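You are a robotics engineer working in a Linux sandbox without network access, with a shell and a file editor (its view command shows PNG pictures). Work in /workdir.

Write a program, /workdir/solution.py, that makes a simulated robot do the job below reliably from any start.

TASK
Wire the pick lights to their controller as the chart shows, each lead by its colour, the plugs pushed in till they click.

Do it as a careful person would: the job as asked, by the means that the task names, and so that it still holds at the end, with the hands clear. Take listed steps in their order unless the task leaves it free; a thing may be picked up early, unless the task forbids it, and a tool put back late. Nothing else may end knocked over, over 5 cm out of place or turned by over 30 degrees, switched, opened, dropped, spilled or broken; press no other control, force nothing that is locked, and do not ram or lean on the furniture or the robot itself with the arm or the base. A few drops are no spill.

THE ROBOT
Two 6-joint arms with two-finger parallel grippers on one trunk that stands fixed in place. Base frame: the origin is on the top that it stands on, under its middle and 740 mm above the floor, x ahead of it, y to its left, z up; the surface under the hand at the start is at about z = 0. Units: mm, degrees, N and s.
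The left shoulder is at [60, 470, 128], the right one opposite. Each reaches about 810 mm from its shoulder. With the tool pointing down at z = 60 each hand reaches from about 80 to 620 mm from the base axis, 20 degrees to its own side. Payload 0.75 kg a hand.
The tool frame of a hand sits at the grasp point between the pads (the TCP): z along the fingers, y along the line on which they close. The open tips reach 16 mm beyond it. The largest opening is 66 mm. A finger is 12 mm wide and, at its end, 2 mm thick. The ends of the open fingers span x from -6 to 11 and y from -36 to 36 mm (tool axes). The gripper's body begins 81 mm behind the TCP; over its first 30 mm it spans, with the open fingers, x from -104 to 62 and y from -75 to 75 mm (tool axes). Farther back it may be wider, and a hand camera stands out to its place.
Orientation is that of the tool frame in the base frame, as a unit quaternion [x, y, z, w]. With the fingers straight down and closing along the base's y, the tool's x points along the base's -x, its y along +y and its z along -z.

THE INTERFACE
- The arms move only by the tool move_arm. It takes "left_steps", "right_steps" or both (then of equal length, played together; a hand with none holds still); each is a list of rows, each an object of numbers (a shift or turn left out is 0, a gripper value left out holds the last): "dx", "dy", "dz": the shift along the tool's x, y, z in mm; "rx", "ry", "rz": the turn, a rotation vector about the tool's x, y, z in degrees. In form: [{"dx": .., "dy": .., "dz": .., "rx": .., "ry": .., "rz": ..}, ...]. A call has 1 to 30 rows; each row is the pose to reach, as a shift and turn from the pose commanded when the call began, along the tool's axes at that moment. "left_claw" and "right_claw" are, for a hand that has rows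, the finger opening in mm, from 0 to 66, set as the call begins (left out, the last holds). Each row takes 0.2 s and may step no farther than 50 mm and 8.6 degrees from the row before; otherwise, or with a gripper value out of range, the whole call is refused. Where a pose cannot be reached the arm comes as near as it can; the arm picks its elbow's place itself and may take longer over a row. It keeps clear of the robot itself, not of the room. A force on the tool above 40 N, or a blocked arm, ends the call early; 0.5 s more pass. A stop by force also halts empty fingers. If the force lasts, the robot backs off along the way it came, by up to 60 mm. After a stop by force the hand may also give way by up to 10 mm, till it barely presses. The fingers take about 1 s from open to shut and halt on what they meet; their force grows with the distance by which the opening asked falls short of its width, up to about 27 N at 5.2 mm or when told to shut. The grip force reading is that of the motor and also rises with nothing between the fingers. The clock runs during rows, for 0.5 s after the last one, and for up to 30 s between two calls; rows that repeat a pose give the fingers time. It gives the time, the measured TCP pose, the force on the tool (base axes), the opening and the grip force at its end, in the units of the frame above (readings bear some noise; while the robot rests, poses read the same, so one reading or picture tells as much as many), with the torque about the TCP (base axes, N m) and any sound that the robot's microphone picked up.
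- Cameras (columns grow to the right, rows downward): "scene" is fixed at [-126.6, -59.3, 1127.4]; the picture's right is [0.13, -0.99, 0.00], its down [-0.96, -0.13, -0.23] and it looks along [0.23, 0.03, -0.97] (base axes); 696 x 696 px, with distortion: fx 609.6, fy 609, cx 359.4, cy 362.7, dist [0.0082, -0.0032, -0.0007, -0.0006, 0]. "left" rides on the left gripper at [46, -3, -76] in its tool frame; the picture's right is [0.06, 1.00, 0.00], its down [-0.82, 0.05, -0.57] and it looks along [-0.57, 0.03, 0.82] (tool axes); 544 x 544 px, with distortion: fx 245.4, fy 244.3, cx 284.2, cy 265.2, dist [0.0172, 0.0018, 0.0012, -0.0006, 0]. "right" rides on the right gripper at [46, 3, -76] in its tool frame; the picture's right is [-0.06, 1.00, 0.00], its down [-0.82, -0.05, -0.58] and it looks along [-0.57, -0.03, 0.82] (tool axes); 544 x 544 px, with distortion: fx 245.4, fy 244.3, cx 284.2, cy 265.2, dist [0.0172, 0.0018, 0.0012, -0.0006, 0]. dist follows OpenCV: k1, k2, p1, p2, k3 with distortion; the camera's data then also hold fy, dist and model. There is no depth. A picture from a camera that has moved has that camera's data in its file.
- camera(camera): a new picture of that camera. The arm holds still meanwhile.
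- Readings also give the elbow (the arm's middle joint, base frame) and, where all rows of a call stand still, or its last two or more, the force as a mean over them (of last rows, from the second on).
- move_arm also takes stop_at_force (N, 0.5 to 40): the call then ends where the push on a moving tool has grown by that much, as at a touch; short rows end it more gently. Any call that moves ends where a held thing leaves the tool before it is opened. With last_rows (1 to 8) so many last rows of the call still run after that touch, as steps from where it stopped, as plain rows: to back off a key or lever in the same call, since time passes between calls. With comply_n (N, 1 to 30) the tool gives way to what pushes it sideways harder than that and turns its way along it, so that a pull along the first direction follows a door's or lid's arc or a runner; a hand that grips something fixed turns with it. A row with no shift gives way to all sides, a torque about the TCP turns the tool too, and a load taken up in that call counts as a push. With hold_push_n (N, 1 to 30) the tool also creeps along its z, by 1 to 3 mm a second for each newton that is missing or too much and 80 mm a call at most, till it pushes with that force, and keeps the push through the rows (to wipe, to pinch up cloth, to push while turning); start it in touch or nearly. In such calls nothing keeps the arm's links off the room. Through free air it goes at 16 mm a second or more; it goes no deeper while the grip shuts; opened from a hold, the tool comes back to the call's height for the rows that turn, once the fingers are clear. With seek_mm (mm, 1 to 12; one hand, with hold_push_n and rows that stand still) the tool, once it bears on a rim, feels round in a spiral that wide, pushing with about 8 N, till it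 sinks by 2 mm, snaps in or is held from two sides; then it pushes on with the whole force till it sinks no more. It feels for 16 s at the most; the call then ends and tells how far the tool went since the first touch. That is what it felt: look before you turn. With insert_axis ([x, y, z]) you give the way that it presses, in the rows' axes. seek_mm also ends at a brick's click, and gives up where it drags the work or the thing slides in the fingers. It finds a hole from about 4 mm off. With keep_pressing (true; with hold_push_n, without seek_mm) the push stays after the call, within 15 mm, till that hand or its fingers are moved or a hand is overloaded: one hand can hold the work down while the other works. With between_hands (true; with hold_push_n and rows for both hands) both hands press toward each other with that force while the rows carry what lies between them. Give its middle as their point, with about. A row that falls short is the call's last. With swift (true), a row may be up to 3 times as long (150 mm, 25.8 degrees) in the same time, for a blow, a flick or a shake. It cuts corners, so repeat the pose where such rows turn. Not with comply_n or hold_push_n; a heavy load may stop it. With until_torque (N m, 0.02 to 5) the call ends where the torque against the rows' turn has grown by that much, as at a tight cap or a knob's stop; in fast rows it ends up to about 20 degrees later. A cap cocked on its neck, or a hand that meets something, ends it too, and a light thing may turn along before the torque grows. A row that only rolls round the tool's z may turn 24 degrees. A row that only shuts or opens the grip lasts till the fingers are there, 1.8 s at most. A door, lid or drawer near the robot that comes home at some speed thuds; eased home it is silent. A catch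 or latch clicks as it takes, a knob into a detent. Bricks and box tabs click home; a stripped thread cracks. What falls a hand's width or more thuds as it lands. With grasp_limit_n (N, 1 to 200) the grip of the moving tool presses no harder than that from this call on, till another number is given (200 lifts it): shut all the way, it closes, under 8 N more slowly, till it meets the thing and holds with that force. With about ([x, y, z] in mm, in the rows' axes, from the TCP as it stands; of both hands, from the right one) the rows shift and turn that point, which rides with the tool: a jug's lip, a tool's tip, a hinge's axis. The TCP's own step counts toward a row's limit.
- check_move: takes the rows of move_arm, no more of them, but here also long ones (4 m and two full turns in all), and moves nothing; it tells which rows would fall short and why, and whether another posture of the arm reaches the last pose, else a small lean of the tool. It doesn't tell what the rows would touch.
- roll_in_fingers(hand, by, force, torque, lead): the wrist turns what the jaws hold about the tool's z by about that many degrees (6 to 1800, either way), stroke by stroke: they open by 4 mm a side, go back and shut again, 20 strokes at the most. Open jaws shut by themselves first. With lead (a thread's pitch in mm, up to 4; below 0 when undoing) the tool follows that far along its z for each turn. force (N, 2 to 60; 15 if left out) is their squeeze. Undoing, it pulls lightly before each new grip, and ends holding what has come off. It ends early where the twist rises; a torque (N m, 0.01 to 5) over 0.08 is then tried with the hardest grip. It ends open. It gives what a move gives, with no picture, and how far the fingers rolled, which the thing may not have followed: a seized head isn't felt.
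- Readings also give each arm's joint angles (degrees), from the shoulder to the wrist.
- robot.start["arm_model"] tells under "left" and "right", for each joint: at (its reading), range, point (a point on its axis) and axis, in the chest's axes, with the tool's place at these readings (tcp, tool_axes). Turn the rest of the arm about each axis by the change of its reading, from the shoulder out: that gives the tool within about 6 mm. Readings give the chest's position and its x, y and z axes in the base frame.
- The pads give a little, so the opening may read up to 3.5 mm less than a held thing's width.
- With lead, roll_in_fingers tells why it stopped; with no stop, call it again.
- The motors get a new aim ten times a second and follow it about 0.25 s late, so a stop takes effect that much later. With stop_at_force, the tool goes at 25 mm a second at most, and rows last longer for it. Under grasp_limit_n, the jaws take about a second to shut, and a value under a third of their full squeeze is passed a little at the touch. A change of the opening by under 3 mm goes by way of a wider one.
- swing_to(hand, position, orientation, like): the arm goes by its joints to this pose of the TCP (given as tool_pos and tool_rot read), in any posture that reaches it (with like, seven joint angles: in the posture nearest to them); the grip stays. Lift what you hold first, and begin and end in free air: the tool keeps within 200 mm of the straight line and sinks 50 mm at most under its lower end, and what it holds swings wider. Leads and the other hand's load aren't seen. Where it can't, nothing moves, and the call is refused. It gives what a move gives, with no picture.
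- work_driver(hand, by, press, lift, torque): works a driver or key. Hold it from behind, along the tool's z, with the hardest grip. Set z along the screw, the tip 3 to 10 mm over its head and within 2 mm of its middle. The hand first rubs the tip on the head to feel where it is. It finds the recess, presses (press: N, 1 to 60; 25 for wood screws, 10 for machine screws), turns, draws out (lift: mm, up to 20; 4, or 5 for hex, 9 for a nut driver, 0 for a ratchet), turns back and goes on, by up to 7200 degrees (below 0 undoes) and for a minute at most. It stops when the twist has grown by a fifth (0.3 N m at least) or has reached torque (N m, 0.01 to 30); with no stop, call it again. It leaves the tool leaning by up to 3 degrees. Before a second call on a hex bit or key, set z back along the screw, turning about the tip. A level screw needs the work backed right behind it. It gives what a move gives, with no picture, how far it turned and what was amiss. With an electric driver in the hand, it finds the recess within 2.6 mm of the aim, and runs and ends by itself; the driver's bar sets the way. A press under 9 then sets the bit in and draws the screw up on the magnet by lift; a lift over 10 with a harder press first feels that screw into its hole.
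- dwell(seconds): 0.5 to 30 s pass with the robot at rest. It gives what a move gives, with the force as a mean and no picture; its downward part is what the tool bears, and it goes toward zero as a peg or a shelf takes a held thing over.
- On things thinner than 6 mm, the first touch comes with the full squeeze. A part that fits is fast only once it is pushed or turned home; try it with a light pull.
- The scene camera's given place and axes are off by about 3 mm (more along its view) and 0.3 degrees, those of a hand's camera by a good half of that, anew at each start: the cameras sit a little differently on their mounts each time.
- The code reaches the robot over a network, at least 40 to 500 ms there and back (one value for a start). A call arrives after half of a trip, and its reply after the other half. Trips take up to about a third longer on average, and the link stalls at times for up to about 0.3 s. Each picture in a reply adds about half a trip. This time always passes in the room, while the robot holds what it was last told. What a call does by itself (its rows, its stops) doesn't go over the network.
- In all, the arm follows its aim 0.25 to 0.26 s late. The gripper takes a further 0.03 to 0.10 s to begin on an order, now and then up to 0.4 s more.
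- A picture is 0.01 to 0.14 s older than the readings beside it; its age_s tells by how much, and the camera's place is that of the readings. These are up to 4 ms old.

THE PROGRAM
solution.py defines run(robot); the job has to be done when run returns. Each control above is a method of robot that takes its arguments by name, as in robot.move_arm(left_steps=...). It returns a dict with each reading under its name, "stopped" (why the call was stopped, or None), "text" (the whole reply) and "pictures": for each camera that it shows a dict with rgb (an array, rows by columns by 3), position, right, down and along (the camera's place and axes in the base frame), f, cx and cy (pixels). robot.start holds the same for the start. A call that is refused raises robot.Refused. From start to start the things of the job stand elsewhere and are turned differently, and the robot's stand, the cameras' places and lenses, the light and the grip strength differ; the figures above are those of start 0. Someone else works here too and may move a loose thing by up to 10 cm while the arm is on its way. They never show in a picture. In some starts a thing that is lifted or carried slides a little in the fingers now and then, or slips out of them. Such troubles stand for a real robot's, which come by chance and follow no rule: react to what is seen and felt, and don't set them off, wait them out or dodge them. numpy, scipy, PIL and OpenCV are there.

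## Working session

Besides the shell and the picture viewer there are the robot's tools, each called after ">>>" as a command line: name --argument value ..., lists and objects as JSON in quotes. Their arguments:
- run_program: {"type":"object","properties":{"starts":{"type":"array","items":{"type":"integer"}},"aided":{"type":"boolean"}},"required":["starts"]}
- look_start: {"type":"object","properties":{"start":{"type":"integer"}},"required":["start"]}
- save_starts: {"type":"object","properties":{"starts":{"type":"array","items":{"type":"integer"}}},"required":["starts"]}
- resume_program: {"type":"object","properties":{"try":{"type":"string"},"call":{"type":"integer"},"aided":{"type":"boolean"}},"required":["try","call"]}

Start 0 reads:
time_s: 0.0
left_tool_pos: [396.8, 469.7, 247.4]
left_tool_rot: [0.004, 1.0, 0.002, -0.006]
left_wrist_force: [-0.3, 0.1, 0.8]
left_moment: [0.0, 0.01, 0.01]
left_finger_gap: 65.9
left_gripper_force: 0.1
left_joint angles: [0.2, -3.8, 0.0, 90.7, -0.2, 93.8, -0.2]
left_elbow: [101.5, 471.4, 432.6]
right_tool_pos: [330.7, -341.5, 254.0]
right_tool_rot: [-0.002, 1.0, -0.002, -0.006]
right_wrist_force: [0.1, -0.5, 0.0]
right_moment: [-0.03, 0.04, -0.01]
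right_finger_gap: 66.0
right_gripper_force: 0.1
right_joint angles: [25.3, -10.7, 0.0, 96.9, 0.2, 94.5, 25.1]
right_elbow: [62.4, -469.3, 433.2]
chest position: [-0.1, -0.0, 127.9]
chest axes: [[1.0, -0.0002, 0.0], [0.0002, 1.0, 0.0], [0.0, 0.0, 1.0]]
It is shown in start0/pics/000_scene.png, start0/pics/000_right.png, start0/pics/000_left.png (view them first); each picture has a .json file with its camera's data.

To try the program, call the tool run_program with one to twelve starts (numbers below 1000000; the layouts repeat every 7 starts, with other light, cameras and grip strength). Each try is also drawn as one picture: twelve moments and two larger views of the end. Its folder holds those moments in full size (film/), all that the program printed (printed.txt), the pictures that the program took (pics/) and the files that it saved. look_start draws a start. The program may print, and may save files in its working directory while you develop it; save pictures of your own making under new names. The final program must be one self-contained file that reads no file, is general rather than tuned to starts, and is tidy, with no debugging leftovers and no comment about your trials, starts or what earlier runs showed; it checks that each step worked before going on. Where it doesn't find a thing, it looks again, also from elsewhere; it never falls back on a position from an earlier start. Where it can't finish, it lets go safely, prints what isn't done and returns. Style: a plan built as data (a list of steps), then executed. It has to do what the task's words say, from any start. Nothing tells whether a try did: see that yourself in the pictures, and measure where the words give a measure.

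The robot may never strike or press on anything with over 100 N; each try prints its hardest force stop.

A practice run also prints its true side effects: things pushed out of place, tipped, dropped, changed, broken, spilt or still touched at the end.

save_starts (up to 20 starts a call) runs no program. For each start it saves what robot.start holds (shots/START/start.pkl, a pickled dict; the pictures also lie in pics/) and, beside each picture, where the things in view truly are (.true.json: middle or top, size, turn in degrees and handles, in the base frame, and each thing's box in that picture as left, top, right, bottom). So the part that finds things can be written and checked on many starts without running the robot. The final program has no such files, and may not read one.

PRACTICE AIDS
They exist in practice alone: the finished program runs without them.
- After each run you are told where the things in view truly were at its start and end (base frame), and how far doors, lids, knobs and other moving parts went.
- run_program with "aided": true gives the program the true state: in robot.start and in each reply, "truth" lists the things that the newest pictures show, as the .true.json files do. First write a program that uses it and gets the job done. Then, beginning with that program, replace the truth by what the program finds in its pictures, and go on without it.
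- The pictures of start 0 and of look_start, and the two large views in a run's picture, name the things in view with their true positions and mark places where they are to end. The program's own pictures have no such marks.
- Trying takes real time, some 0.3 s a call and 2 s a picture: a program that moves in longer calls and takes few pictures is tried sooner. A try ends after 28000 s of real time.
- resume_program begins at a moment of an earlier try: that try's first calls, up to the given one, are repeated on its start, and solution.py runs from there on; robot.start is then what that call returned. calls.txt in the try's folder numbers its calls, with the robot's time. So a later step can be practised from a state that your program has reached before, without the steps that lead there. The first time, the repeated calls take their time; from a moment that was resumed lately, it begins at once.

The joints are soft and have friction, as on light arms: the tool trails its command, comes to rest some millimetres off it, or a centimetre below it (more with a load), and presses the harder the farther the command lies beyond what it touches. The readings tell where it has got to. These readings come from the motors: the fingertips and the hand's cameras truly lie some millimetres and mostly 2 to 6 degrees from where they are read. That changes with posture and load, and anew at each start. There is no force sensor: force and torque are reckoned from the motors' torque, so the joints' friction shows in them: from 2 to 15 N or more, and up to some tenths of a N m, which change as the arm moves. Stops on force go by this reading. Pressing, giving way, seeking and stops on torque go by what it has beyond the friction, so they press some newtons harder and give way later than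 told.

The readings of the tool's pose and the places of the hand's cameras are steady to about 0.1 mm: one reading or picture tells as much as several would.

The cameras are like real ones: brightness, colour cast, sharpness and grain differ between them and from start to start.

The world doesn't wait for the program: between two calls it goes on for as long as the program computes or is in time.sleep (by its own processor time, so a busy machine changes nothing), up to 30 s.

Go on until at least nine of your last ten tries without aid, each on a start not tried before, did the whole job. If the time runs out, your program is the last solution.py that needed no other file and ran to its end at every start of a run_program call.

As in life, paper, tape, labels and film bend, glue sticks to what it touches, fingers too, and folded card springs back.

```bash
cd /workdir; ls -laR . | head -50; cat start0/pics/*.json; nproc; free -g; python3 -c "import cv2, numpy, scipy; print(cv2.__version__, numpy.__version__, scipy.__version__)"
```

```text
.:
total 16
drwxr-xr-x  4 agent agent 4096 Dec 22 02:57 .
drwxr-xr-x 22 root  root  4096 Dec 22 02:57 ..
drwxr-xr-x  2 agent agent 4096 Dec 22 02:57 pics
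drwxr-xr-x  3 agent agent 4096 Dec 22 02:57 start0

./pics:
total 8
drwxr-xr-x 2 agent agent 4096 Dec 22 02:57 .
drwxr-xr-x 4 agent agent 4096 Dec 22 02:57 ..

./start0:
total 12
drwxr-xr-x 3 agent agent 4096 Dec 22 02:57 .
drwxr-xr-x 4 agent agent 4096 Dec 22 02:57 ..
drwxr-xr-x 2 agent agent 4096 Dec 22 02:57 pics

./start0/pics:
total 1208
drwxr-xr-x 2 agent agent   4096 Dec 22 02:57 .
drwxr-xr-x 3 agent agent   4096 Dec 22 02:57 ..
-rw-r--r-- 1 agent agent    271 Jan  1  1970 000_left.json
-rw-r--r-- 1 agent agent 306707 Jan  1  1970 000_left.png
-rw-r--r-- 1 agent agent    275 Jan  1  1970 000_right.json
-rw-r--r-- 1 agent agent 312981 Jan  1  1970 000_right.png
-rw-r--r-- 1 agent agent    277 Jan  1  1970 000_scene.json
-rw-r--r-- 1 agent agent 591829 Jan  1  1970 000_scene.png
{"position": [351.8, 466.6, 323.5], "right": [-0.0545, 0.9985, 0.0039], "down": [0.8249, 0.0429, 0.5636], "along": [0.5626, 0.0339, -0.826], "f": 245.4, "cx": 284.2, "cy": 265.2, "fy": 244.3, "dist": [0.0172, 0.0018, 0.0012, -0.0006, 0], "model": "radial", "age_s": 0.07}{"position": [285.9, -338.5, 330.9], "right": [0.056, 0.9985, -0.0035], "down": [0.8247, -0.0443, 0.5637], "along": [0.5628, -0.0345, -0.8259], "f": 245.4, "cx": 284.2, "cy": 265.2, "fy": 244.3, "dist": [0.0172, 0.0018, 0.0012, -0.0006, 0], "model": "radial", "age_s": 0.068}{"position": [-126.6, -59.3, 1127.4], "right": [0.1326, -0.9912, 0.0], "down": [-0.9638, -0.1289, -0.2334], "along": [0.2314, 0.0309, -0.9724], "f": 609.6, "cx": 359.4, "cy": 362.7, "fy": 609.0, "dist": [0.0082, -0.0032, -0.0007, -0.0006, 0], "model": "radial", "age_s": 0.063}2
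               total        used        free      shared  buff/cache   available
Mem:               3           0           3           0           0           3
Swap:              0           0           0
4.12.0 2.3.5 1.16.1
```

View /workdir/start0/pics/000_scene.png

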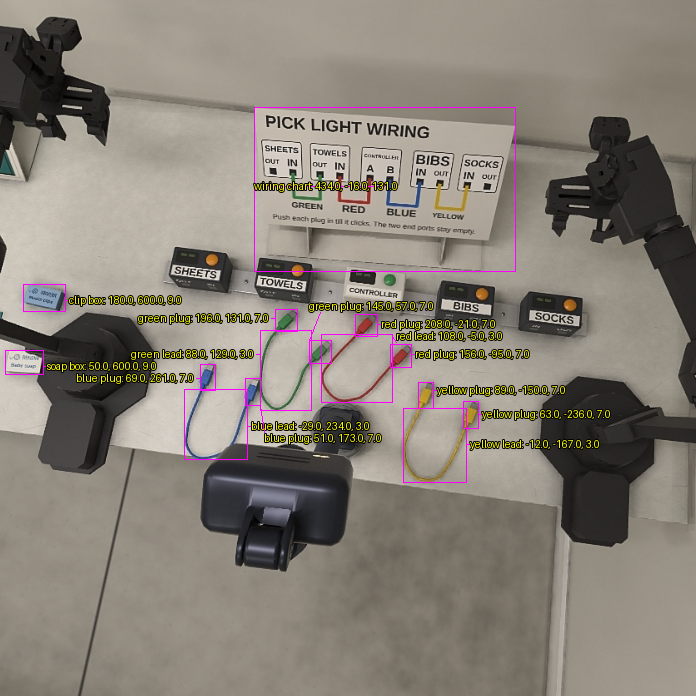

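View /workdir/start0/pics/000_right.png

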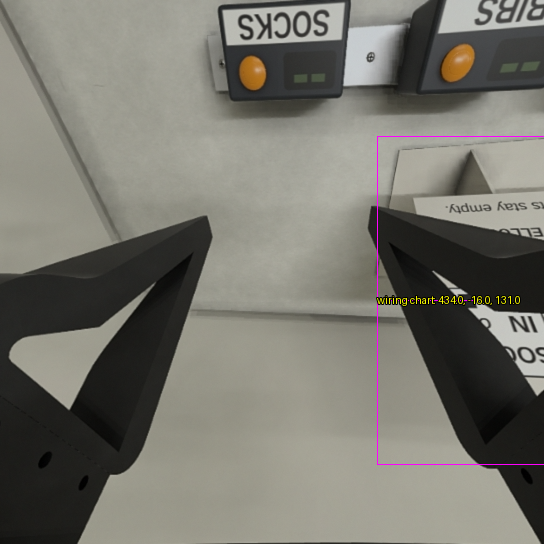

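View /workdir/start0/pics/000_left.png

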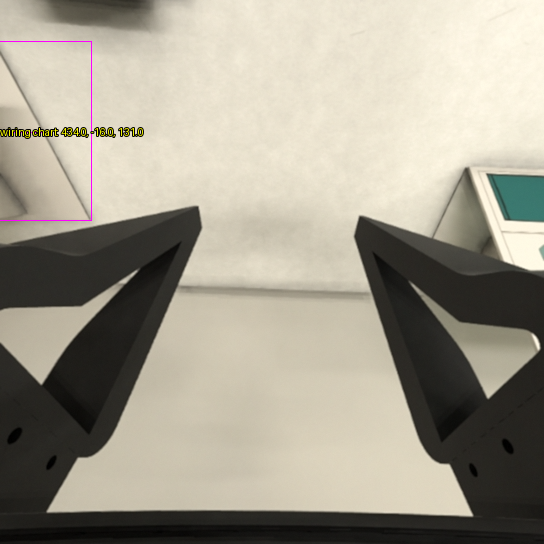

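>>> save_starts --starts '[0,1,2,3,4,5,6,7,8,9,10,11,12,13,14,15,16,17,18,19]'

```text
shots/0: start.pkl, pics/000_scene.true.json, pics/000_right.true.json, pics/000_left.true.json
shots/1: start.pkl, pics/000_scene.true.json, pics/000_right.true.json, pics/000_left.true.json
shots/2: start.pkl, pics/000_scene.true.json, pics/000_right.true.json, pics/000_left.true.json
shots/3: start.pkl, pics/000_scene.true.json, pics/000_right.true.json, pics/000_left.true.json
shots/4: start.pkl, pics/000_scene.true.json, pics/000_right.true.json, pics/000_left.true.json
shots/5: start.pkl, pics/000_scene.true.json, pics/000_right.true.json, pics/000_left.true.json
shots/6: start.pkl, pics/000_scene.true.json, pics/000_right.true.json, pics/000_left.true.json
shots/7: start.pkl, pics/000_scene.true.json, pics/000_right.true.json, pics/000_left.true.json
shots/8: start.pkl, pics/000_scene.true.json, pics/000_right.true.json, pics/000_left.true.json
shots/9: start.pkl, pics/000_scene.true.json, pics/000_right.true.json, pics/000_left.true.json
shots/10: start.pkl, pics/000_scene.true.json, pics/000_right.true.json, pics/000_left.true.json
shots/11: start.pkl, pics/000_scene.true.json, pics/000_right.true.json, pics/000_left.true.json
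shots/12: start.pkl, pics/000_scene.true.json, pics/000_right.true.json, pics/000_left.true.json
shots/13: start.pkl, pics/000_scene.true.json, pics/000_right.true.json, pics/000_left.true.json
shots/14: start.pkl, pics/000_scene.true.json, pics/000_right.true.json, pics/000_left.true.json
shots/15: start.pkl, pics/000_scene.true.json, pics/000_right.true.json, pics/000_left.true.json
shots/16: start.pkl, pics/000_scene.true.json, pics/000_right.true.json, pics/000_left.true.json
shots/17: start.pkl, pics/000_scene.true.json, pics/000_right.true.json, pics/000_left.true.json
shots/18: start.pkl, pics/000_scene.true.json, pics/000_right.true.json, pics/000_left.true.json
shots/19: start.pkl, pics/000_scene.true.json, pics/000_right.true.json, pics/000_left.true.json
```

>>> look_start --start 1

```text
time_s: 0.0
left_tool_pos: [396.8, 469.7, 304.8]
left_tool_rot: [0.003, 1.0, 0.002, -0.008]
left_wrist_force: [0.6, -0.2, 0.6]
left_moment: [-0.03, 0.03, -0.03]
left_finger_gap: 66.0
left_gripper_force: 0.0
left_joint angles: [0.1, -1.9, 0.0, 77.5, -0.2, 105.3, -0.2]
left_elbow: [111.1, 469.0, 429.5]
right_tool_pos: [356.7, -372.9, 310.8]
right_tool_rot: [0.0, 1.0, -0.002, -0.004]
right_wrist_force: [0.2, -0.1, -0.4]
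right_moment: [0.0, 0.01, 0.02]
right_finger_gap: 65.8
right_gripper_force: 0.1
right_joint angles: [18.2, -6.7, 0.0, 81.7, 0.0, 105.6, 18.1]
right_elbow: [81.2, -459.7, 430.9]
chest position: [-0.2, -0.0, 127.9]
chest axes: [[1.0, -0.0002, 0.0], [0.0002, 1.0, 0.0], [0.0, 0.0, 1.0]]
pictures: runs/002_start1/pics/000_scene.png, runs/002_start1/pics/000_right.png, runs/002_start1/pics/000_left.png
```

```bash
cd /workdir; ls shots/0 shots/0/pics; cat shots/0/pics/000_scene.true.json; echo; python3 -c "
import pickle
d=pickle.load(open('shots/0/start.pkl','rb'))
for k,v in d.items():
    if k=='pictures':
        for c,p in v.items(): print(c,{a:(b if a!='rgb' else b.shape) for a,b in p.items()})
    else: print(k,':',v)
"
```

```text
shots/0:
pics
start.pkl

shots/0/pics:
000_left.json
000_left.png
000_left.true.json
000_right.json
000_right.png
000_right.true.json
000_scene.json
000_scene.png
000_scene.true.json
{"time_s": 0.0, "things": [{"name": "red lead", "centre": [108.0, -5.0, 3.0], "corners": [[189.0, -8.0, 7.0], [94.0, 46.0, 2.0], [59.0, -3.0, 2.0], [137.0, -81.0, 7.0]], "top_z": 7.0, "box": [321, 334, 392, 402]}, {"name": "red plug", "centre": [208.0, -21.0, 7.0], "size": [16.0, 13.0, 51.0], "yaw": -125.0, "tilt": 90, "foot_top_z": [0.0, 13.0], "box": [355, 314, 377, 336]}, {"name": "red plug", "centre": [156.0, -95.0, 7.0], "size": [16.0, 13.0, 51.0], "yaw": -125.0, "tilt": 90, "foot_top_z": [0.0, 13.0], "box": [390, 344, 411, 367]}, {"name": "green lead", "centre": [88.0, 129.0, 3.0], "corners": [[177.0, 144.0, 7.0], [52.0, 154.0, 2.0], [28.0, 116.0, 2.0], [125.0, 71.0, 7.0]], "top_z": 7.0, "box": [260, 330, 311, 410]}, {"name": "green plug", "centre": [196.0, 131.0, 7.0], "size": [16.0, 13.0, 51.0], "yaw": -125.0, "tilt": 90, "foot_top_z": [0.0, 13.0], "box":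 [275, 309, 297, 331]}, {"name": "green plug", "centre": [145.0, 57.0, 7.0], "size": [16.0, 13.0, 51.0], "yaw": -125.0, "tilt": 90, "foot_top_z": [0.0, 13.0], "box": [309, 340, 331, 363]}, {"name": "blue lead", "centre": [-29.0, 234.0, 3.0], "corners": [[46.0, 265.0, 7.0], [-67.0, 271.0, 2.0], [-68.0, 209.0, 2.0], [28.0, 177.0, 7.0]], "top_z": 7.0, "box": [184, 389, 247, 459]}, {"name": "blue plug", "centre": [69.0, 261.0, 7.0], "size": [16.0, 13.0, 51.0], "yaw": -101.0, "tilt": 90, "foot_top_z": [0.0, 13.0], "box": [200, 364, 215, 390]}, {"name": "blue plug", "centre": [51.0, 173.0, 7.0], "size": [16.0, 13.0, 51.0], "yaw": -101.0, "tilt": 90, "foot_top_z": [0.0, 13.0], "box": [245, 378, 260, 405]}, {"name": "yellow lead", "centre": [-12.0, -167.0, 3.0], "corners": [[66.0, -143.0, 7.0], [-39.0, -128.0, 2.0], [-63.0, -182.0, 2.0], [41.0, -229.0, 7.0]], "top_z": 7.0, "box": [403, 408, 466, 482]}, {"name": "yellow plug", "centre": [89.0, -150.0, 7.0], "size": [16.0, 13.0, 51.0], "yaw": -106.0, "tilt": 90, "foot_top_z": [0.0, 13.0], "box": [418, 382, 433, 408]}, {"name": "yellow plug", "centre": [63.0, -236.0, 7.0], "size": [16.0, 13.0, 51.0], "yaw": -106.0, "tilt": 90, "foot_top_z": [0.0, 13.0], "box": [463, 401, 478, 428]}, {"name": "clip box", "centre": [180.0, 600.0, 9.0], "size": [66.0, 36.0, 17.0], "yaw": -95.0, "tilt": 0, "foot_top_z": [0.0, 17.0], "box": [23, 284, 65, 311]}, {"name": "wiring chart", "centre": [434.0, -16.0, 131.0], "size": [420.0, 190.0, 262.0], "yaw": -87.0, "tilt": 0, "foot_top_z": [0.0, 262.0], "box": [254, 107, 515, 271]}, {"name": "soap box", "centre": [50.0, 600.0, 9.0], "size": [64.0, 40.0, 18.0], "yaw": -86.0, "tilt": 0, "foot_top_z": [0.0, 18.0], "box": [5, 350, 43, 374]}]}
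stopped : None
text : time_s: 0.0
left_tool_pos: [396.8, 469.7, 247.4]
left_tool_rot: [0.004, 1.0, 0.002, -0.006]
left_wrist_force: [-0.3, 0.1, 0.8]
left_moment: [0.0, 0.01, 0.01]
left_finger_gap: 65.9
left_gripper_force: 0.1
left_joint angles: [0.2, -3.8, 0.0, 90.7, -0.2, 93.8, -0.2]
left_elbow: [101.5, 471.4, 432.6]
right_tool_pos: [330.7, -341.5, 254.0]
right_tool_rot: [-0.002, 1.0, -0.002, -0.006]
right_wrist_force: [0.1, -0.5, 0.0]
right_moment: [-0.03, 0.04, -0.01]
right_finger_gap: 66.0
right_gripper_force: 0.1
right_joint angles: [25.3, -10.7, 0.0, 96.9, 0.2, 94.5, 25.1]
right_elbow: [62.4, -469.3, 433.2]
chest position: [-0.1, -0.0, 127.9]
chest axes: [[1.0, -0.0002, 0.0], [0.0002, 1.0, 0.0], [0.0, 0.0, 1.0]]
time_s : 0.0
left_tool_pos : [396.8, 469.7, 247.4]
left_tool_rot : [0.004, 1.0, 0.002, -0.006]
left_wrist_force : [-0.3, 0.1, 0.8]
left_moment : [0.0, 0.01, 0.01]
left_finger_gap : 65.9
left_gripper_force : 0.1
left_joint angles : [0.2, -3.8, 0.0, 90.7, -0.2, 93.8, -0.2]
left_elbow : [101.5, 471.4, 432.6]
right_tool_pos : [330.7, -341.5, 254.0]
right_tool_rot : [-0.002, 1.0, -0.002, -0.006]
right_wrist_force : [0.1, -0.5, 0.0]
right_moment : [-0.03, 0.04, -0.01]
right_finger_gap : 66.0
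right_gripper_force : 0.1
right_joint angles : [25.3, -10.7, 0.0, 96.9, 0.2, 94.5, 25.1]
right_elbow : [62.4, -469.3, 433.2]
chest position : [-0.1, -0.0, 127.9]
chest axes : [[1.0, -0.0002, 0.0], [0.0002, 1.0, 0.0], [0.0, 0.0, 1.0]]
scene {'position': array([-126.6,  -59.3, 1127.4]), 'right': array([ 0.1326, -0.9912,  0.    ]), 'down': array([-0.9638, -0.1289, -0.2334]), 'along': array([ 0.2314,  0.0309, -0.9724]), 'f': 609.6, 'cx': 359.4, 'cy': 362.7, 'fy': 609.0, 'dist': array([ 0.0082, -0.0032, -0.0007, -0.0006,  0.    ]), 'model': 'radial', 'age_s': 0.063, 'rgb': (696, 696, 3)}
right {'position': array([ 285.9, -338.5,  330.9]), 'right': array([ 0.056 ,  0.9985, -0.0035]), 'down': array([ 0.8247, -0.0443,  0.5637]), 'along': array([ 0.5628, -0.0345, -0.8259]), 'f': 245.4, 'cx': 284.2, 'cy': 265.2, 'fy': 244.3, 'dist': array([ 0.0172,  0.0018,  0.0012, -0.0006,  0.    ]), 'model': 'radial', 'age_s': 0.068, 'rgb': (544, 544, 3)}
left {'position': array([351.8, 466.6, 323.5]), 'right': array([-0.0545,  0.9985,  0.0039]), 'down': array([0.8249, 0.0429, 0.5636]), 'along': array([ 0.5626,  0.0339, -0.826 ]), 'f': 245.4, 'cx': 284.2, 'cy': 265.2, 'fy': 244.3, 'dist': array([ 0.0172,  0.0018,  0.0012, -0.0006,  0.    ]), 'model': 'radial', 'age_s': 0.07, 'rgb': (544, 544, 3)}
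arm_model : {'left': {'at': [0.17, -3.8, 0.0, 90.75, -0.19, 93.82, -0.24], 'range': [[-175.0, 175.0], [-104.0, 70.0], [0.0, 0.0], [2.0, 178.0], [-175.0, 175.0], [-105.0, 126.0], [-175.0, 175.0]], 'point': [[60.0, 470.0, -48.0], [60.0, 470.0, 0.0], [60.0, 470.0, 0.0], [99.6, 469.9, 303.3], [299.3, 469.3, 314.0], [399.1, 469.0, 319.3], [397.7, 469.3, 214.5]], 'axis': [[0.0, 0.0, -1.0], [0.003, 1.0, 0.0], [0.0, 0.0, 0.0], [0.003, 1.0, 0.0], [-0.9986, 0.003, -0.0532], [0.0029, 1.0, 0.0033], [0.0134, -0.0033, 0.9999]], 'slides': [False, False, False, False, False, False, False], 'tcp': [396.5, 469.6, 119.5], 'tool_axes': [[-0.9999, 0.0062, 0.0127], [0.0062, 1.0, 0.0032], [-0.0126, 0.0033, -0.9999]]}, 'right': {'at': [25.28, -10.67, 0.0, 96.87, 0.17, 94.53, 25.08], 'range': [[-175.0, 175.0], [-104.0, 70.0], [0.0, 0.0], [2.0, 178.0], [-175.0, 175.0], [-105.0, 126.0], [-175.0, 175.0]], 'point': [[60.0, -470.0, -48.0], [60.0, -470.0, 0.0], [60.0, -470.0, 0.0], [62.7, -468.7, 305.9], [243.1, -383.5, 319.1], [333.4, -340.9, 325.7], [332.0, -341.2, 221.0]], 'axis': [[0.0, 0.0, 1.0], [-0.427, 0.9043, 0.0], [0.0, 0.0, 0.0], [-0.427, 0.9043, 0.0], [0.9023, 0.4261, 0.0662], [-0.4272, 0.9042, 0.0029], [-0.0128, -0.0029, -0.9999]], 'slides': [False, False, False, False, False, False, False], 'tcp': [330.9, -341.5, 126.0], 'tool_axes': [[-0.9999, -0.0028, 0.0121], [-0.0029, 1.0, -0.0028], [-0.012, -0.0029, -0.9999]]}}
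```

View /workdir/runs/002_start1/pics/000_scene.png

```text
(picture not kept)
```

```bash
cd /workdir; mkdir -p v; cat > mont.py <<'E'
import pickle, numpy as np, cv2
from PIL import Image
def ld(i): return pickle.load(open(f'shots/{i}/start.pkl','rb'))
for name,ids in (('a',[0,1,2,3]),('b',[4,5,6,7]),('c',[8,9,10,11])):
    ims=[]
    for i in ids:
        im=ld(i)['pictures']['scene']['rgb'][80:560,80:680]
        im=cv2.resize(im,None,fx=1.5,fy=1.5,interpolation=cv2.INTER_CUBIC)
        cv2.putText(im,str(i),(10,30),0,1,(255,255,0),2)
        ims.append(im)
    Image.fromarray(np.vstack([np.hstack(ims[:2]),np.hstack(ims[2:])])).save(f'v/m_{name}.png')
E
python3 mont.py
```

```text
(no output)
```

View /workdir/v/m_a.png

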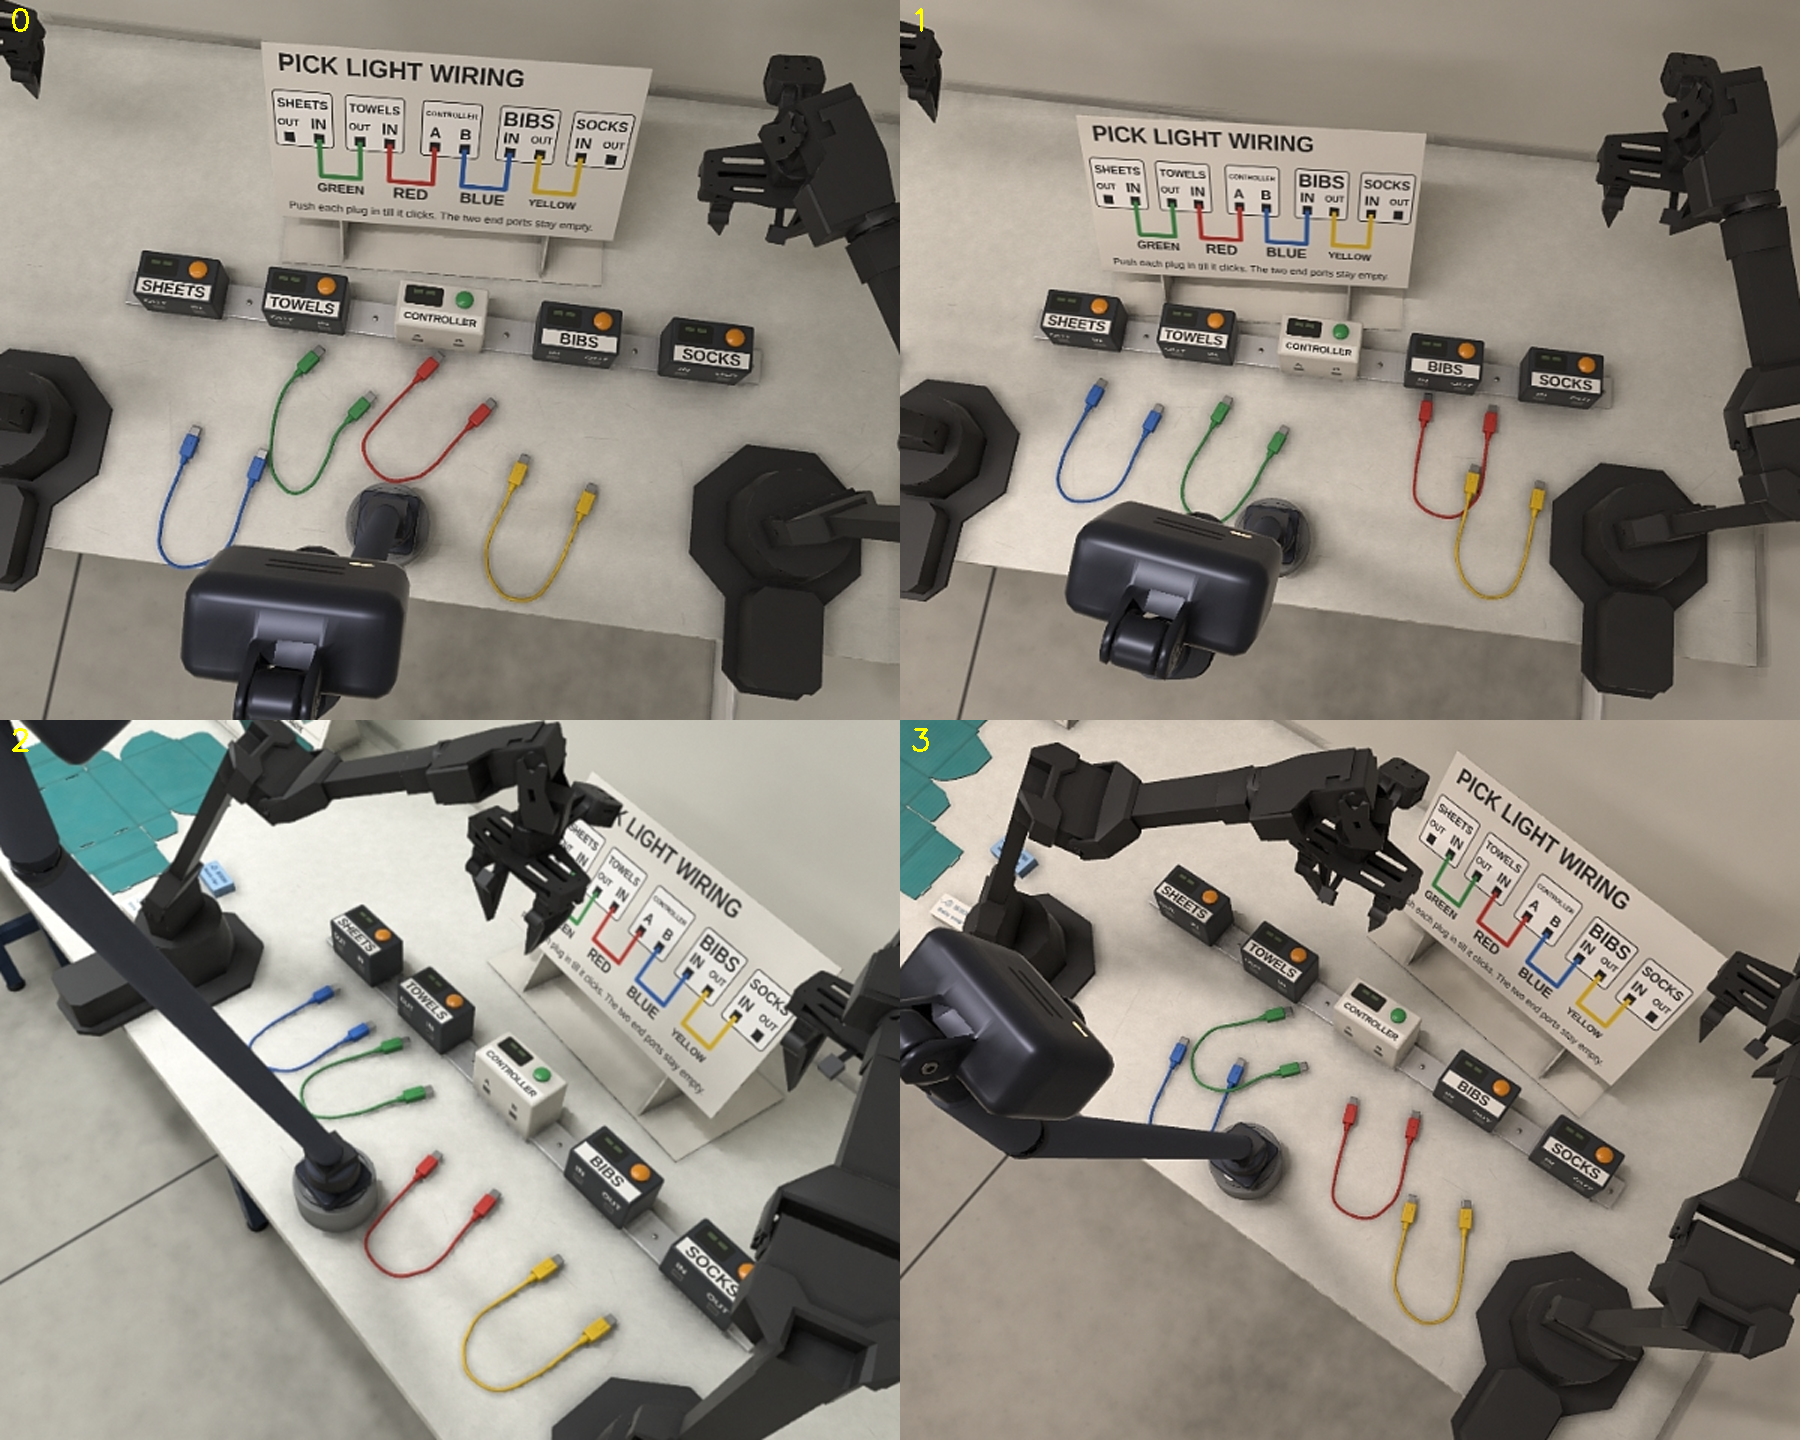

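View /workdir/v/m_b.png

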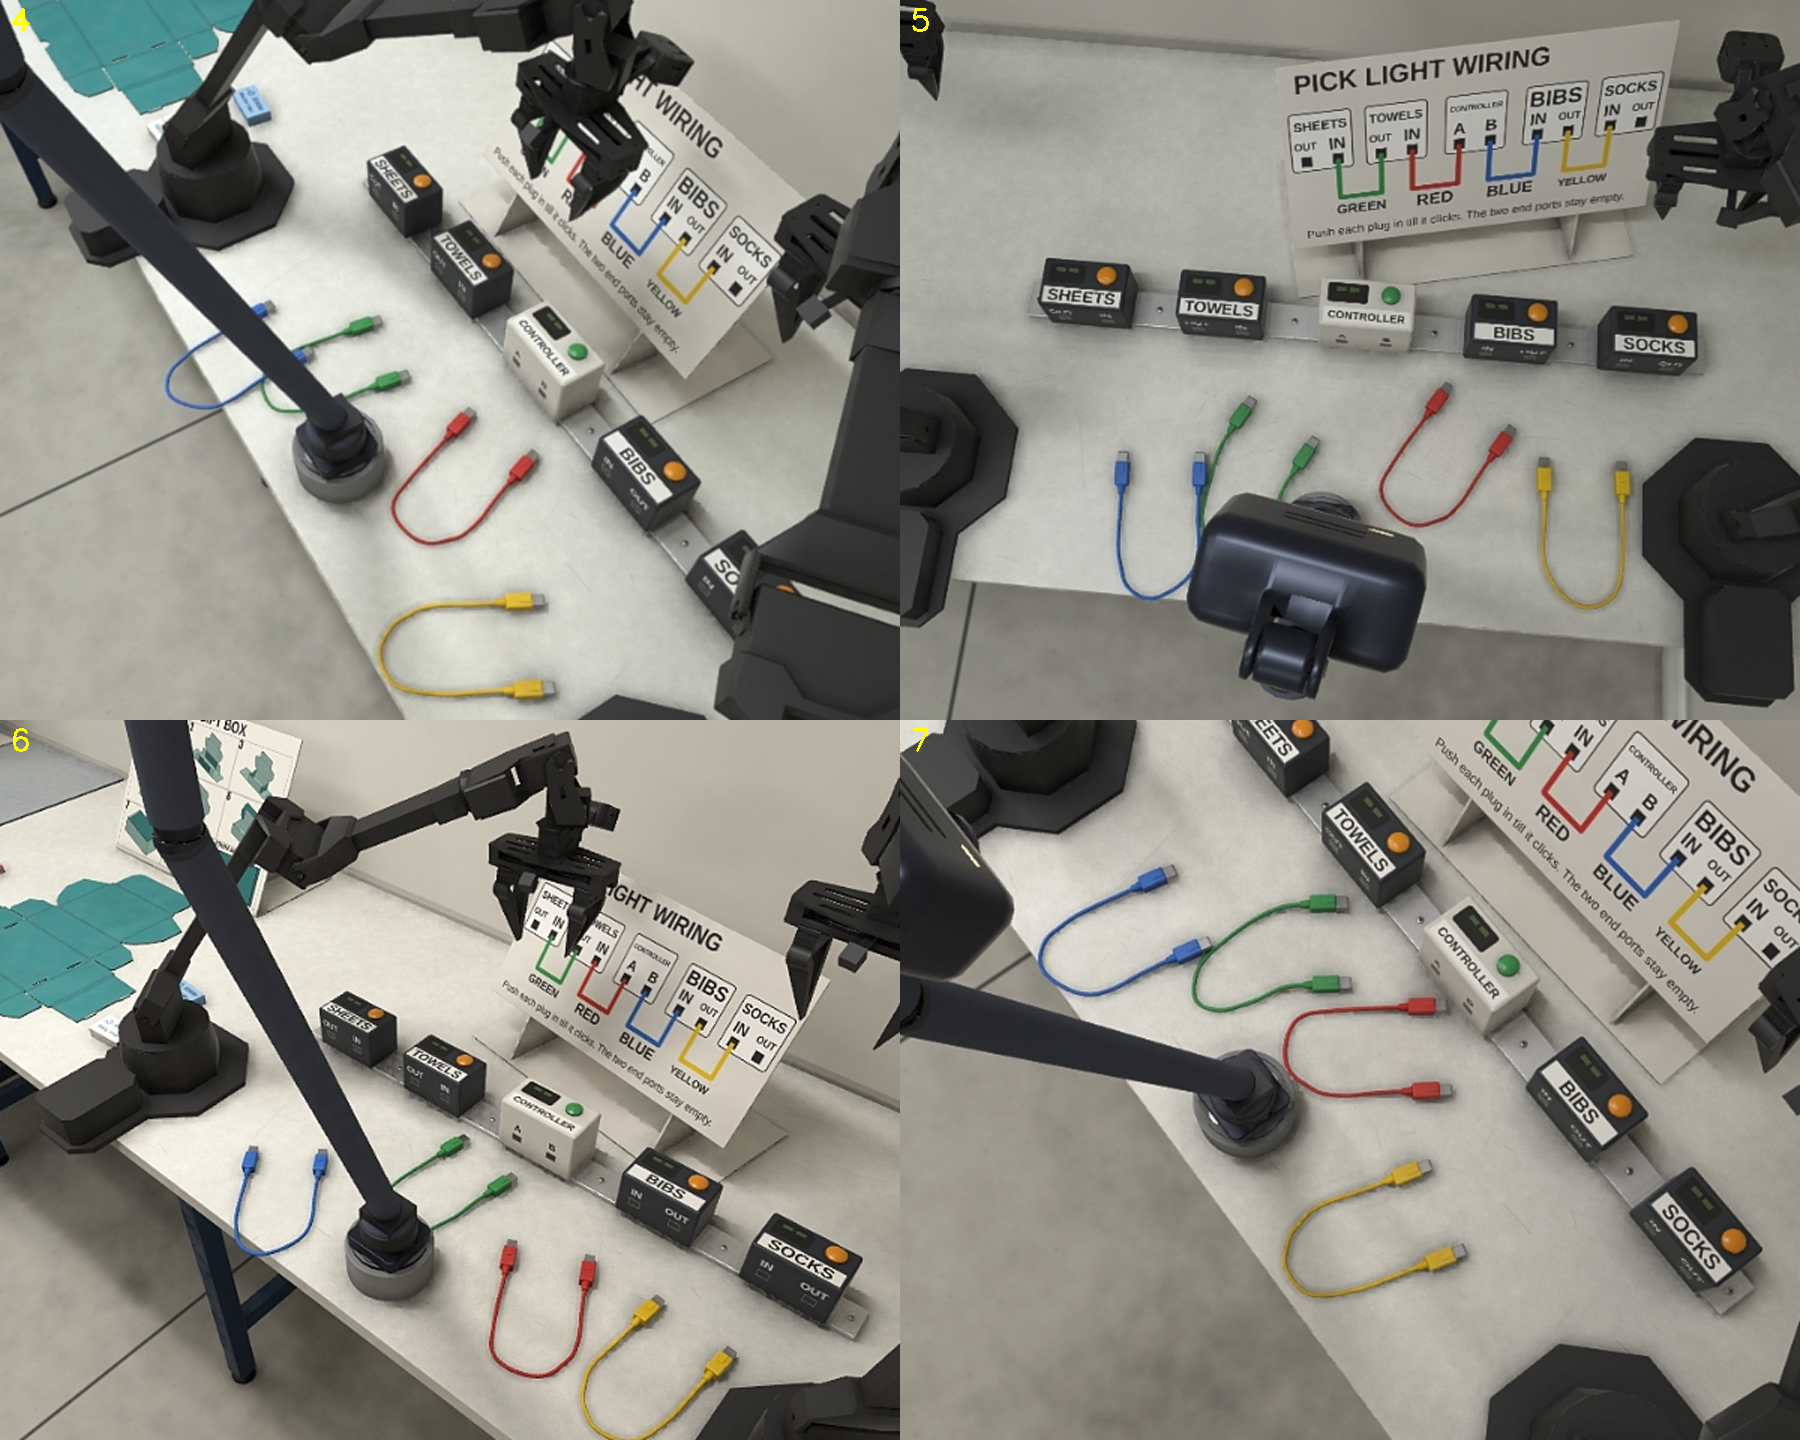

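```bash
cd /workdir; cat > lay.py <<'E'
import pickle, json, numpy as np
for i in range(20):
    d=pickle.load(open(f'shots/{i}/start.pkl','rb'))
    t=json.load(open(f'shots/{i}/pics/000_scene.true.json'))['things']
    p=d['pictures']['scene']
    print(i,'cam',p['position'],p['f'],p['rgb'].shape,'L',d['left_tool_pos'],'R',d['right_tool_pos'],d['chest position'], d['pictures']['left']['f'], d['pictures']['left']['rgb'].shape)
    if i<9:
      for x in t:
        if 'plug' in x['name'] or 'chart' in x['name']: print('    ',x['name'],x['centre'],x['yaw'],x['tilt'],x['size'])
        elif 'lead' not in x['name']: print('    ',x['name'],x['centre'])
E
python3 lay.py
python3 -c "
import pickle,cv2,numpy as np
from PIL import Image
im=pickle.load(open('shots/7/start.pkl','rb'))['pictures']['scene']['rgb']
a=cv2.resize(im[130:400,240:540],None,fx=4,fy=4,interpolation=cv2.INTER_CUBIC)
Image.fromarray(a).save('v/z7.png')
im=pickle.load(open('shots/6/start.pkl','rb'))['pictures']['scene']['rgb']
a=cv2.resize(im[260:540,340:680],None,fx=4,fy=4,interpolation=cv2.INTER_CUBIC)
Image.fromarray(a).save('v/z6.png')
"
```

```text
0 cam [-126.6  -59.3 1127.4] 609.6 (696, 696, 3) L [396.8, 469.7, 247.4] R [330.7, -341.5, 254.0] [-0.1, -0.0, 127.9] 245.4 (544, 544, 3)
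     red plug [208.0, -21.0, 7.0] -125.0 90 [16.0, 13.0, 51.0]
     red plug [156.0, -95.0, 7.0] -125.0 90 [16.0, 13.0, 51.0]
     green plug [196.0, 131.0, 7.0] -125.0 90 [16.0, 13.0, 51.0]
     green plug [145.0, 57.0, 7.0] -125.0 90 [16.0, 13.0, 51.0]
     blue plug [69.0, 261.0, 7.0] -101.0 90 [16.0, 13.0, 51.0]
     blue plug [51.0, 173.0, 7.0] -101.0 90 [16.0, 13.0, 51.0]
     yellow plug [89.0, -150.0, 7.0] -106.0 90 [16.0, 13.0, 51.0]
     yellow plug [63.0, -236.0, 7.0] -106.0 90 [16.0, 13.0, 51.0]
     clip box [180.0, 600.0, 9.0]
     wiring chart [434.0, -16.0, 131.0] -87.0 0 [420.0, 190.0, 262.0]
     soap box [50.0, 600.0, 9.0]
1 cam [-163.2  -88.3 1136.6] 565.4 (696, 696, 3) L [396.8, 469.7, 304.8] R [356.7, -372.9, 310.8] [-0.2, -0.0, 127.9] 245.4 (544, 544, 3)
     red plug [207.0, -185.0, 7.0] -94.0 90 [16.0, 13.0, 51.0]
     red plug [201.0, -275.0, 7.0] -94.0 90 [16.0, 13.0, 51.0]
     green plug [168.0, 97.0, 7.0] -111.0 90 [16.0, 13.0, 51.0]
     green plug [135.0, 13.0, 7.0] -111.0 90 [16.0, 13.0, 51.0]
     blue plug [170.0, 275.0, 7.0] -107.0 90 [16.0, 13.0, 51.0]
     blue plug [143.0, 189.0, 7.0] -107.0 90 [16.0, 13.0, 51.0]
     yellow plug [113.0, -257.0, 7.0] -97.0 89 [16.0, 13.0, 51.0]
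     yellow plug [102.0, -346.0, 7.0] -97.0 90 [16.0, 13.0, 51.0]
     clip box [180.0, 600.0, 9.0]
2 cam [-233.2 -465.8  887.5] 555.3 (696, 696, 3) L [286.8, 31.3, 251.3] R [365.4, -332.4, 253.7] [-0.1, 0.0, 128.0] 245.4 (544, 544, 3)
     red plug [113.0, -36.0, 7.0] -77.0 90 [16.0, 13.0, 51.0]
     red plug [134.0, -124.0, 7.0] -77.0 90 [16.0, 13.0, 51.0]
     green plug [197.0, 148.0, 7.0] -108.0 90 [16.0, 13.0, 51.0]
     green plug [170.0, 62.0, 7.0] -108.0 90 [16.0, 13.0, 51.0]
     blue plug [176.0, 286.0, 7.0] -91.0 90 [16.0, 13.0, 51.0]
     blue plug [175.0, 196.0, 7.0] -91.0 90 [16.0, 13.0, 51.0]
     yellow plug [133.0, -231.0, 7.0] -93.0 90 [16.0, 13.0, 51.0]
     yellow plug [130.0, -321.0, 7.0] -93.0 90 [16.0, 13.0, 51.0]
     wiring chart [483.0, -22.0, 131.0] -96.0 0 [420.0, 190.0, 262.0]
3 cam [-169.5 -244.2 1058.8] 519.9 (696, 696, 3) L [285.7, 41.1, 252.0] R [388.4, -416.7, 253.7] [0.0, -0.1, 127.9] 245.4 (544, 544, 3)
     red plug [146.0, -72.0, 7.0] -67.0 90 [16.0, 13.0, 51.0]
     red plug [180.0, -155.0, 7.0] -67.0 90 [16.0, 13.0, 51.0]
     green plug [207.0, 106.0, 7.0] -129.0 90 [16.0, 13.0, 51.0]
     green plug [150.0, 36.0, 7.0] -129.0 90 [16.0, 13.0, 51.0]
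     blue plug [75.0, 184.0, 7.0] -76.0 90 [16.0, 13.0, 51.0]
     blue plug [97.0, 96.0, 7.0] -76.0 90 [16.0, 13.0, 51.0]
     yellow plug [77.0, -220.0, 7.0] -68.0 90 [16.0, 13.0, 51.0]
     yellow plug [116.0, -287.0, 7.0] -60.0 90 [16.0, 13.0, 51.0]
     wiring chart [459.0, -146.0, 131.0] -99.0 0 [420.0, 190.0, 262.0]
4 cam [-184.4 -471.1  884.7] 598.6 (696, 696, 3) L [286.8, 27.9, 251.1] R [306.2, -285.3, 319.3] [0.0, 0.1, 128.1] 245.4 (544, 544, 3)
     red plug [141.0, -28.0, 7.0] -71.0 90 [16.0, 13.0, 51.0]
     red plug [171.0, -113.0, 7.0] -71.0 90 [16.0, 13.0, 51.0]
     green plug [117.0, 156.0, 7.0] -99.0 90 [16.0, 13.0, 51.0]
     green plug [103.0, 67.0, 7.0] -99.0 90 [16.0, 13.0, 51.0]
     blue plug [13.0, 243.0, 7.0] -85.0 90 [16.0, 13.0, 51.0]
     blue plug [21.0, 153.0, 7.0] -85.0 89 [16.0, 13.0, 51.0]
     yellow plug [78.0, -242.0, 7.0] -119.0 90 [16.0, 13.0, 51.0]
     yellow plug [35.0, -321.0, 7.0] -119.0 90 [16.0, 13.0, 51.0]
     wiring chart [428.0, 67.0, 131.0] -91.0 0 [420.0, 190.0, 262.0]
5 cam [-178.2  -14.9 1125.8] 658.3 (696, 696, 3) L [396.0, 470.5, 247.6] R [320.8, -347.9, 253.8] [0.0, 0.1, 128.0] 245.4 (544, 544, 3)
     red plug [181.0, -124.0, 7.0] -121.0 90 [16.0, 13.0, 51.0]
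     red plug [135.0, -201.0, 7.0] -121.0 90 [16.0, 13.0, 51.0]
     green plug [141.0, 107.0, 7.0] -118.0 90 [16.0, 13.0, 51.0]
     green plug [99.0, 27.0, 7.0] -118.0 90 [16.0, 13.0, 51.0]
     blue plug [60.0, 237.0, 7.0] -85.0 90 [16.0, 13.0, 51.0]
     blue plug [67.0, 147.0, 7.0] -85.0 90 [16.0, 13.0, 51.0]
     yellow plug [97.0, -253.0, 7.0] -88.0 90 [16.0, 13.0, 51.0]
     yellow plug [101.0, -343.0, 7.0] -88.0 90 [16.0, 13.0, 51.0]
     wiring chart [438.0, -130.0, 131.0] -77.0 0 [420.0, 190.0, 262.0]
     clip box [180.0, 600.0, 9.0]
     soap box [50.0, 600.0, 9.0]
6 cam [-439.4 -429.6  800.8] 581.5 (696, 696, 3) L [349.0, 53.7, 249.8] R [289.3, -302.1, 332.7] [-0.0, 0.0, 127.8] 245.4 (544, 544, 3)
     red plug [94.0, -98.0, 7.0] -64.0 90 [16.0, 13.0, 51.0]
     red plug [133.0, -179.0, 7.0] -64.0 90 [16.0, 13.0, 51.0]
     green plug [193.0, 65.0, 7.0] -100.0 90 [16.0, 13.0, 51.0]
     green plug [177.0, -23.0, 7.0] -100.0 90 [16.0, 13.0, 51.0]
     blue plug [5.0, 245.0, 7.0] -53.0 90 [16.0, 13.0, 51.0]
     blue plug [59.0, 173.0, 7.0] -53.0 90 [16.0, 13.0, 51.0]
     yellow plug [131.0, -257.0, 7.0] -96.0 90 [16.0, 13.0, 51.0]
     yellow plug [122.0, -347.0, 7.0] -96.0 90 [16.0, 13.0, 51.0]
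     wiring chart [449.0, -29.0, 131.0] -102.0 0 [420.0, 190.0, 262.0]
7 cam [-103.8 -269.7 1057.9] 722.5 (696, 696, 3) L [300.7, 469.8, 325.0] R [280.1, -310.2, 343.2] [0.0, 0.2, 128.2] 245.4 (544, 544, 3)
     red plug [208.0, -21.0, 7.0] -125.0 90 [16.0, 13.0, 51.0]
     red plug [156.0, -95.0, 7.0] -125.0 90 [16.0, 13.0, 51.0]
     green plug [196.0, 131.0, 7.0] -125.0 90 [16.0, 13.0, 51.0]
     green plug [145.0, 57.0, 7.0] -125.0 90 [16.0, 13.0, 51.0]
     blue plug [69.0, 261.0, 7.0] -101.0 90 [16.0, 13.0, 51.0]
     blue plug [51.0, 173.0, 7.0] -101.0 90 [16.0, 13.0, 51.0]
     yellow plug [89.0, -150.0, 7.0] -106.0 90 [16.0, 13.0, 51.0]
     yellow plug [63.0, -236.0, 7.0] -106.0 90 [16.0, 13.0, 51.0]
     clip box [180.0, 600.0, 9.0]
     wiring chart [434.0, -16.0, 131.0] -87.0 0 [420.0, 190.0, 262.0]
     soap box [50.0, 600.0, 9.0]
8 cam [-174.   325.7 1087.9] 511.2 (696, 696, 3) L [396.2, 469.5, 248.2] R [349.6, -293.1, 253.9] [-0.0, -0.0, 128.0] 245.4 (544, 544, 3)
     red plug [207.0, -185.0, 7.0] -94.0 90 [16.0, 13.0, 51.0]
     red plug [201.0, -275.0, 7.0] -94.0 90 [16.0, 13.0, 51.0]
     green plug [168.0, 97.0, 7.0] -111.0 90 [16.0, 13.0, 51.0]
     green plug [135.0, 13.0, 7.0] -111.0 90 [16.0, 13.0, 51.0]
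     blue plug [170.0, 275.0, 7.0] -107.0 90 [16.0, 13.0, 51.0]
     blue plug [143.0, 189.0, 7.0] -107.0 90 [16.0, 13.0, 51.0]
     yellow plug [113.0, -257.0, 7.0] -97.0 89 [16.0, 13.0, 51.0]
     yellow plug [102.0, -346.0, 7.0] -97.0 90 [16.0, 13.0, 51.0]
     clip box [180.0, 600.0, 9.0]
     wiring chart [405.0, 75.0, 131.0] -86.0 0 [420.0, 190.0, 262.0]
     teal mailer right lid wing [271.0, 795.0, 2.0]
     soap box [50.0, 600.0, 9.0]
9 cam [-191.3  323.3 1084.8] 510.8 (696, 696, 3) L [397.2, 470.6, 294.9] R [311.1, -279.9, 300.0] [0.0, 0.0, 128.0] 245.4 (544, 544, 3)
10 cam [-149.1   60.4 1128.1] 627.7 (696, 696, 3) L [396.5, 470.0, 248.5] R [372.4, -284.9, 253.0] [0.1, 0.1, 128.0] 245.4 (544, 544, 3)
11 cam [-312.8  643.   848.4] 527.9 (696, 696, 3) L [395.9, 471.3, 247.9] R [385.7, -344.3, 253.8] [-0.2, -0.0, 128.0] 245.4 (544, 544, 3)
12 cam [-925.7  691.1 1423.3] 914.0 (696, 696, 3) L [396.0, 470.3, 247.2] R [321.6, -266.1, 253.5] [-0.0, -0.0, 127.9] 245.4 (544, 544, 3)
13 cam [-511.7 -449.8  752.2] 587.5 (696, 696, 3) L [396.3, 470.8, 248.0] R [334.5, -331.9, 253.8] [-0.0, -0.0, 128.1] 245.4 (544, 544, 3)
14 cam [ -96.2   18.  1045.1] 563.3 (696, 696, 3) L [287.8, 17.5, 251.4] R [357.0, -305.5, 289.6] [-0.0, -0.1, 127.9] 245.4 (544, 544, 3)
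15 cam [-136.6  -45.9 1098.3] 742.5 (696, 696, 3) L [286.3, 33.9, 251.5] R [421.9, -424.6, 253.5] [-0.1, 0.0, 127.9] 245.4 (544, 544, 3)
16 cam [-155.4  121.6 1040.1] 560.2 (696, 696, 3) L [286.6, 33.0, 251.3] R [398.2, -335.8, 253.5] [-0.2, -0.1, 128.2] 245.4 (544, 544, 3)
17 cam [-140.5  173.2 1127.7] 549.3 (696, 696, 3) L [396.9, 470.1, 278.5] R [319.0, -269.9, 283.3] [0.0, -0.0, 128.0] 245.4 (544, 544, 3)
18 cam [-115.3  135.2 1118.1] 527.3 (696, 696, 3) L [300.7, 470.6, 324.5] R [299.3, -292.5, 332.1] [0.0, 0.1, 127.9] 245.4 (544, 544, 3)
19 cam [-1054.3   916.7  1137.5] 942.7 (696, 696, 3) L [300.6, 470.1, 325.1] R [298.5, -292.9, 332.5] [0.0, -0.0, 128.0] 245.4 (544, 544, 3)
```

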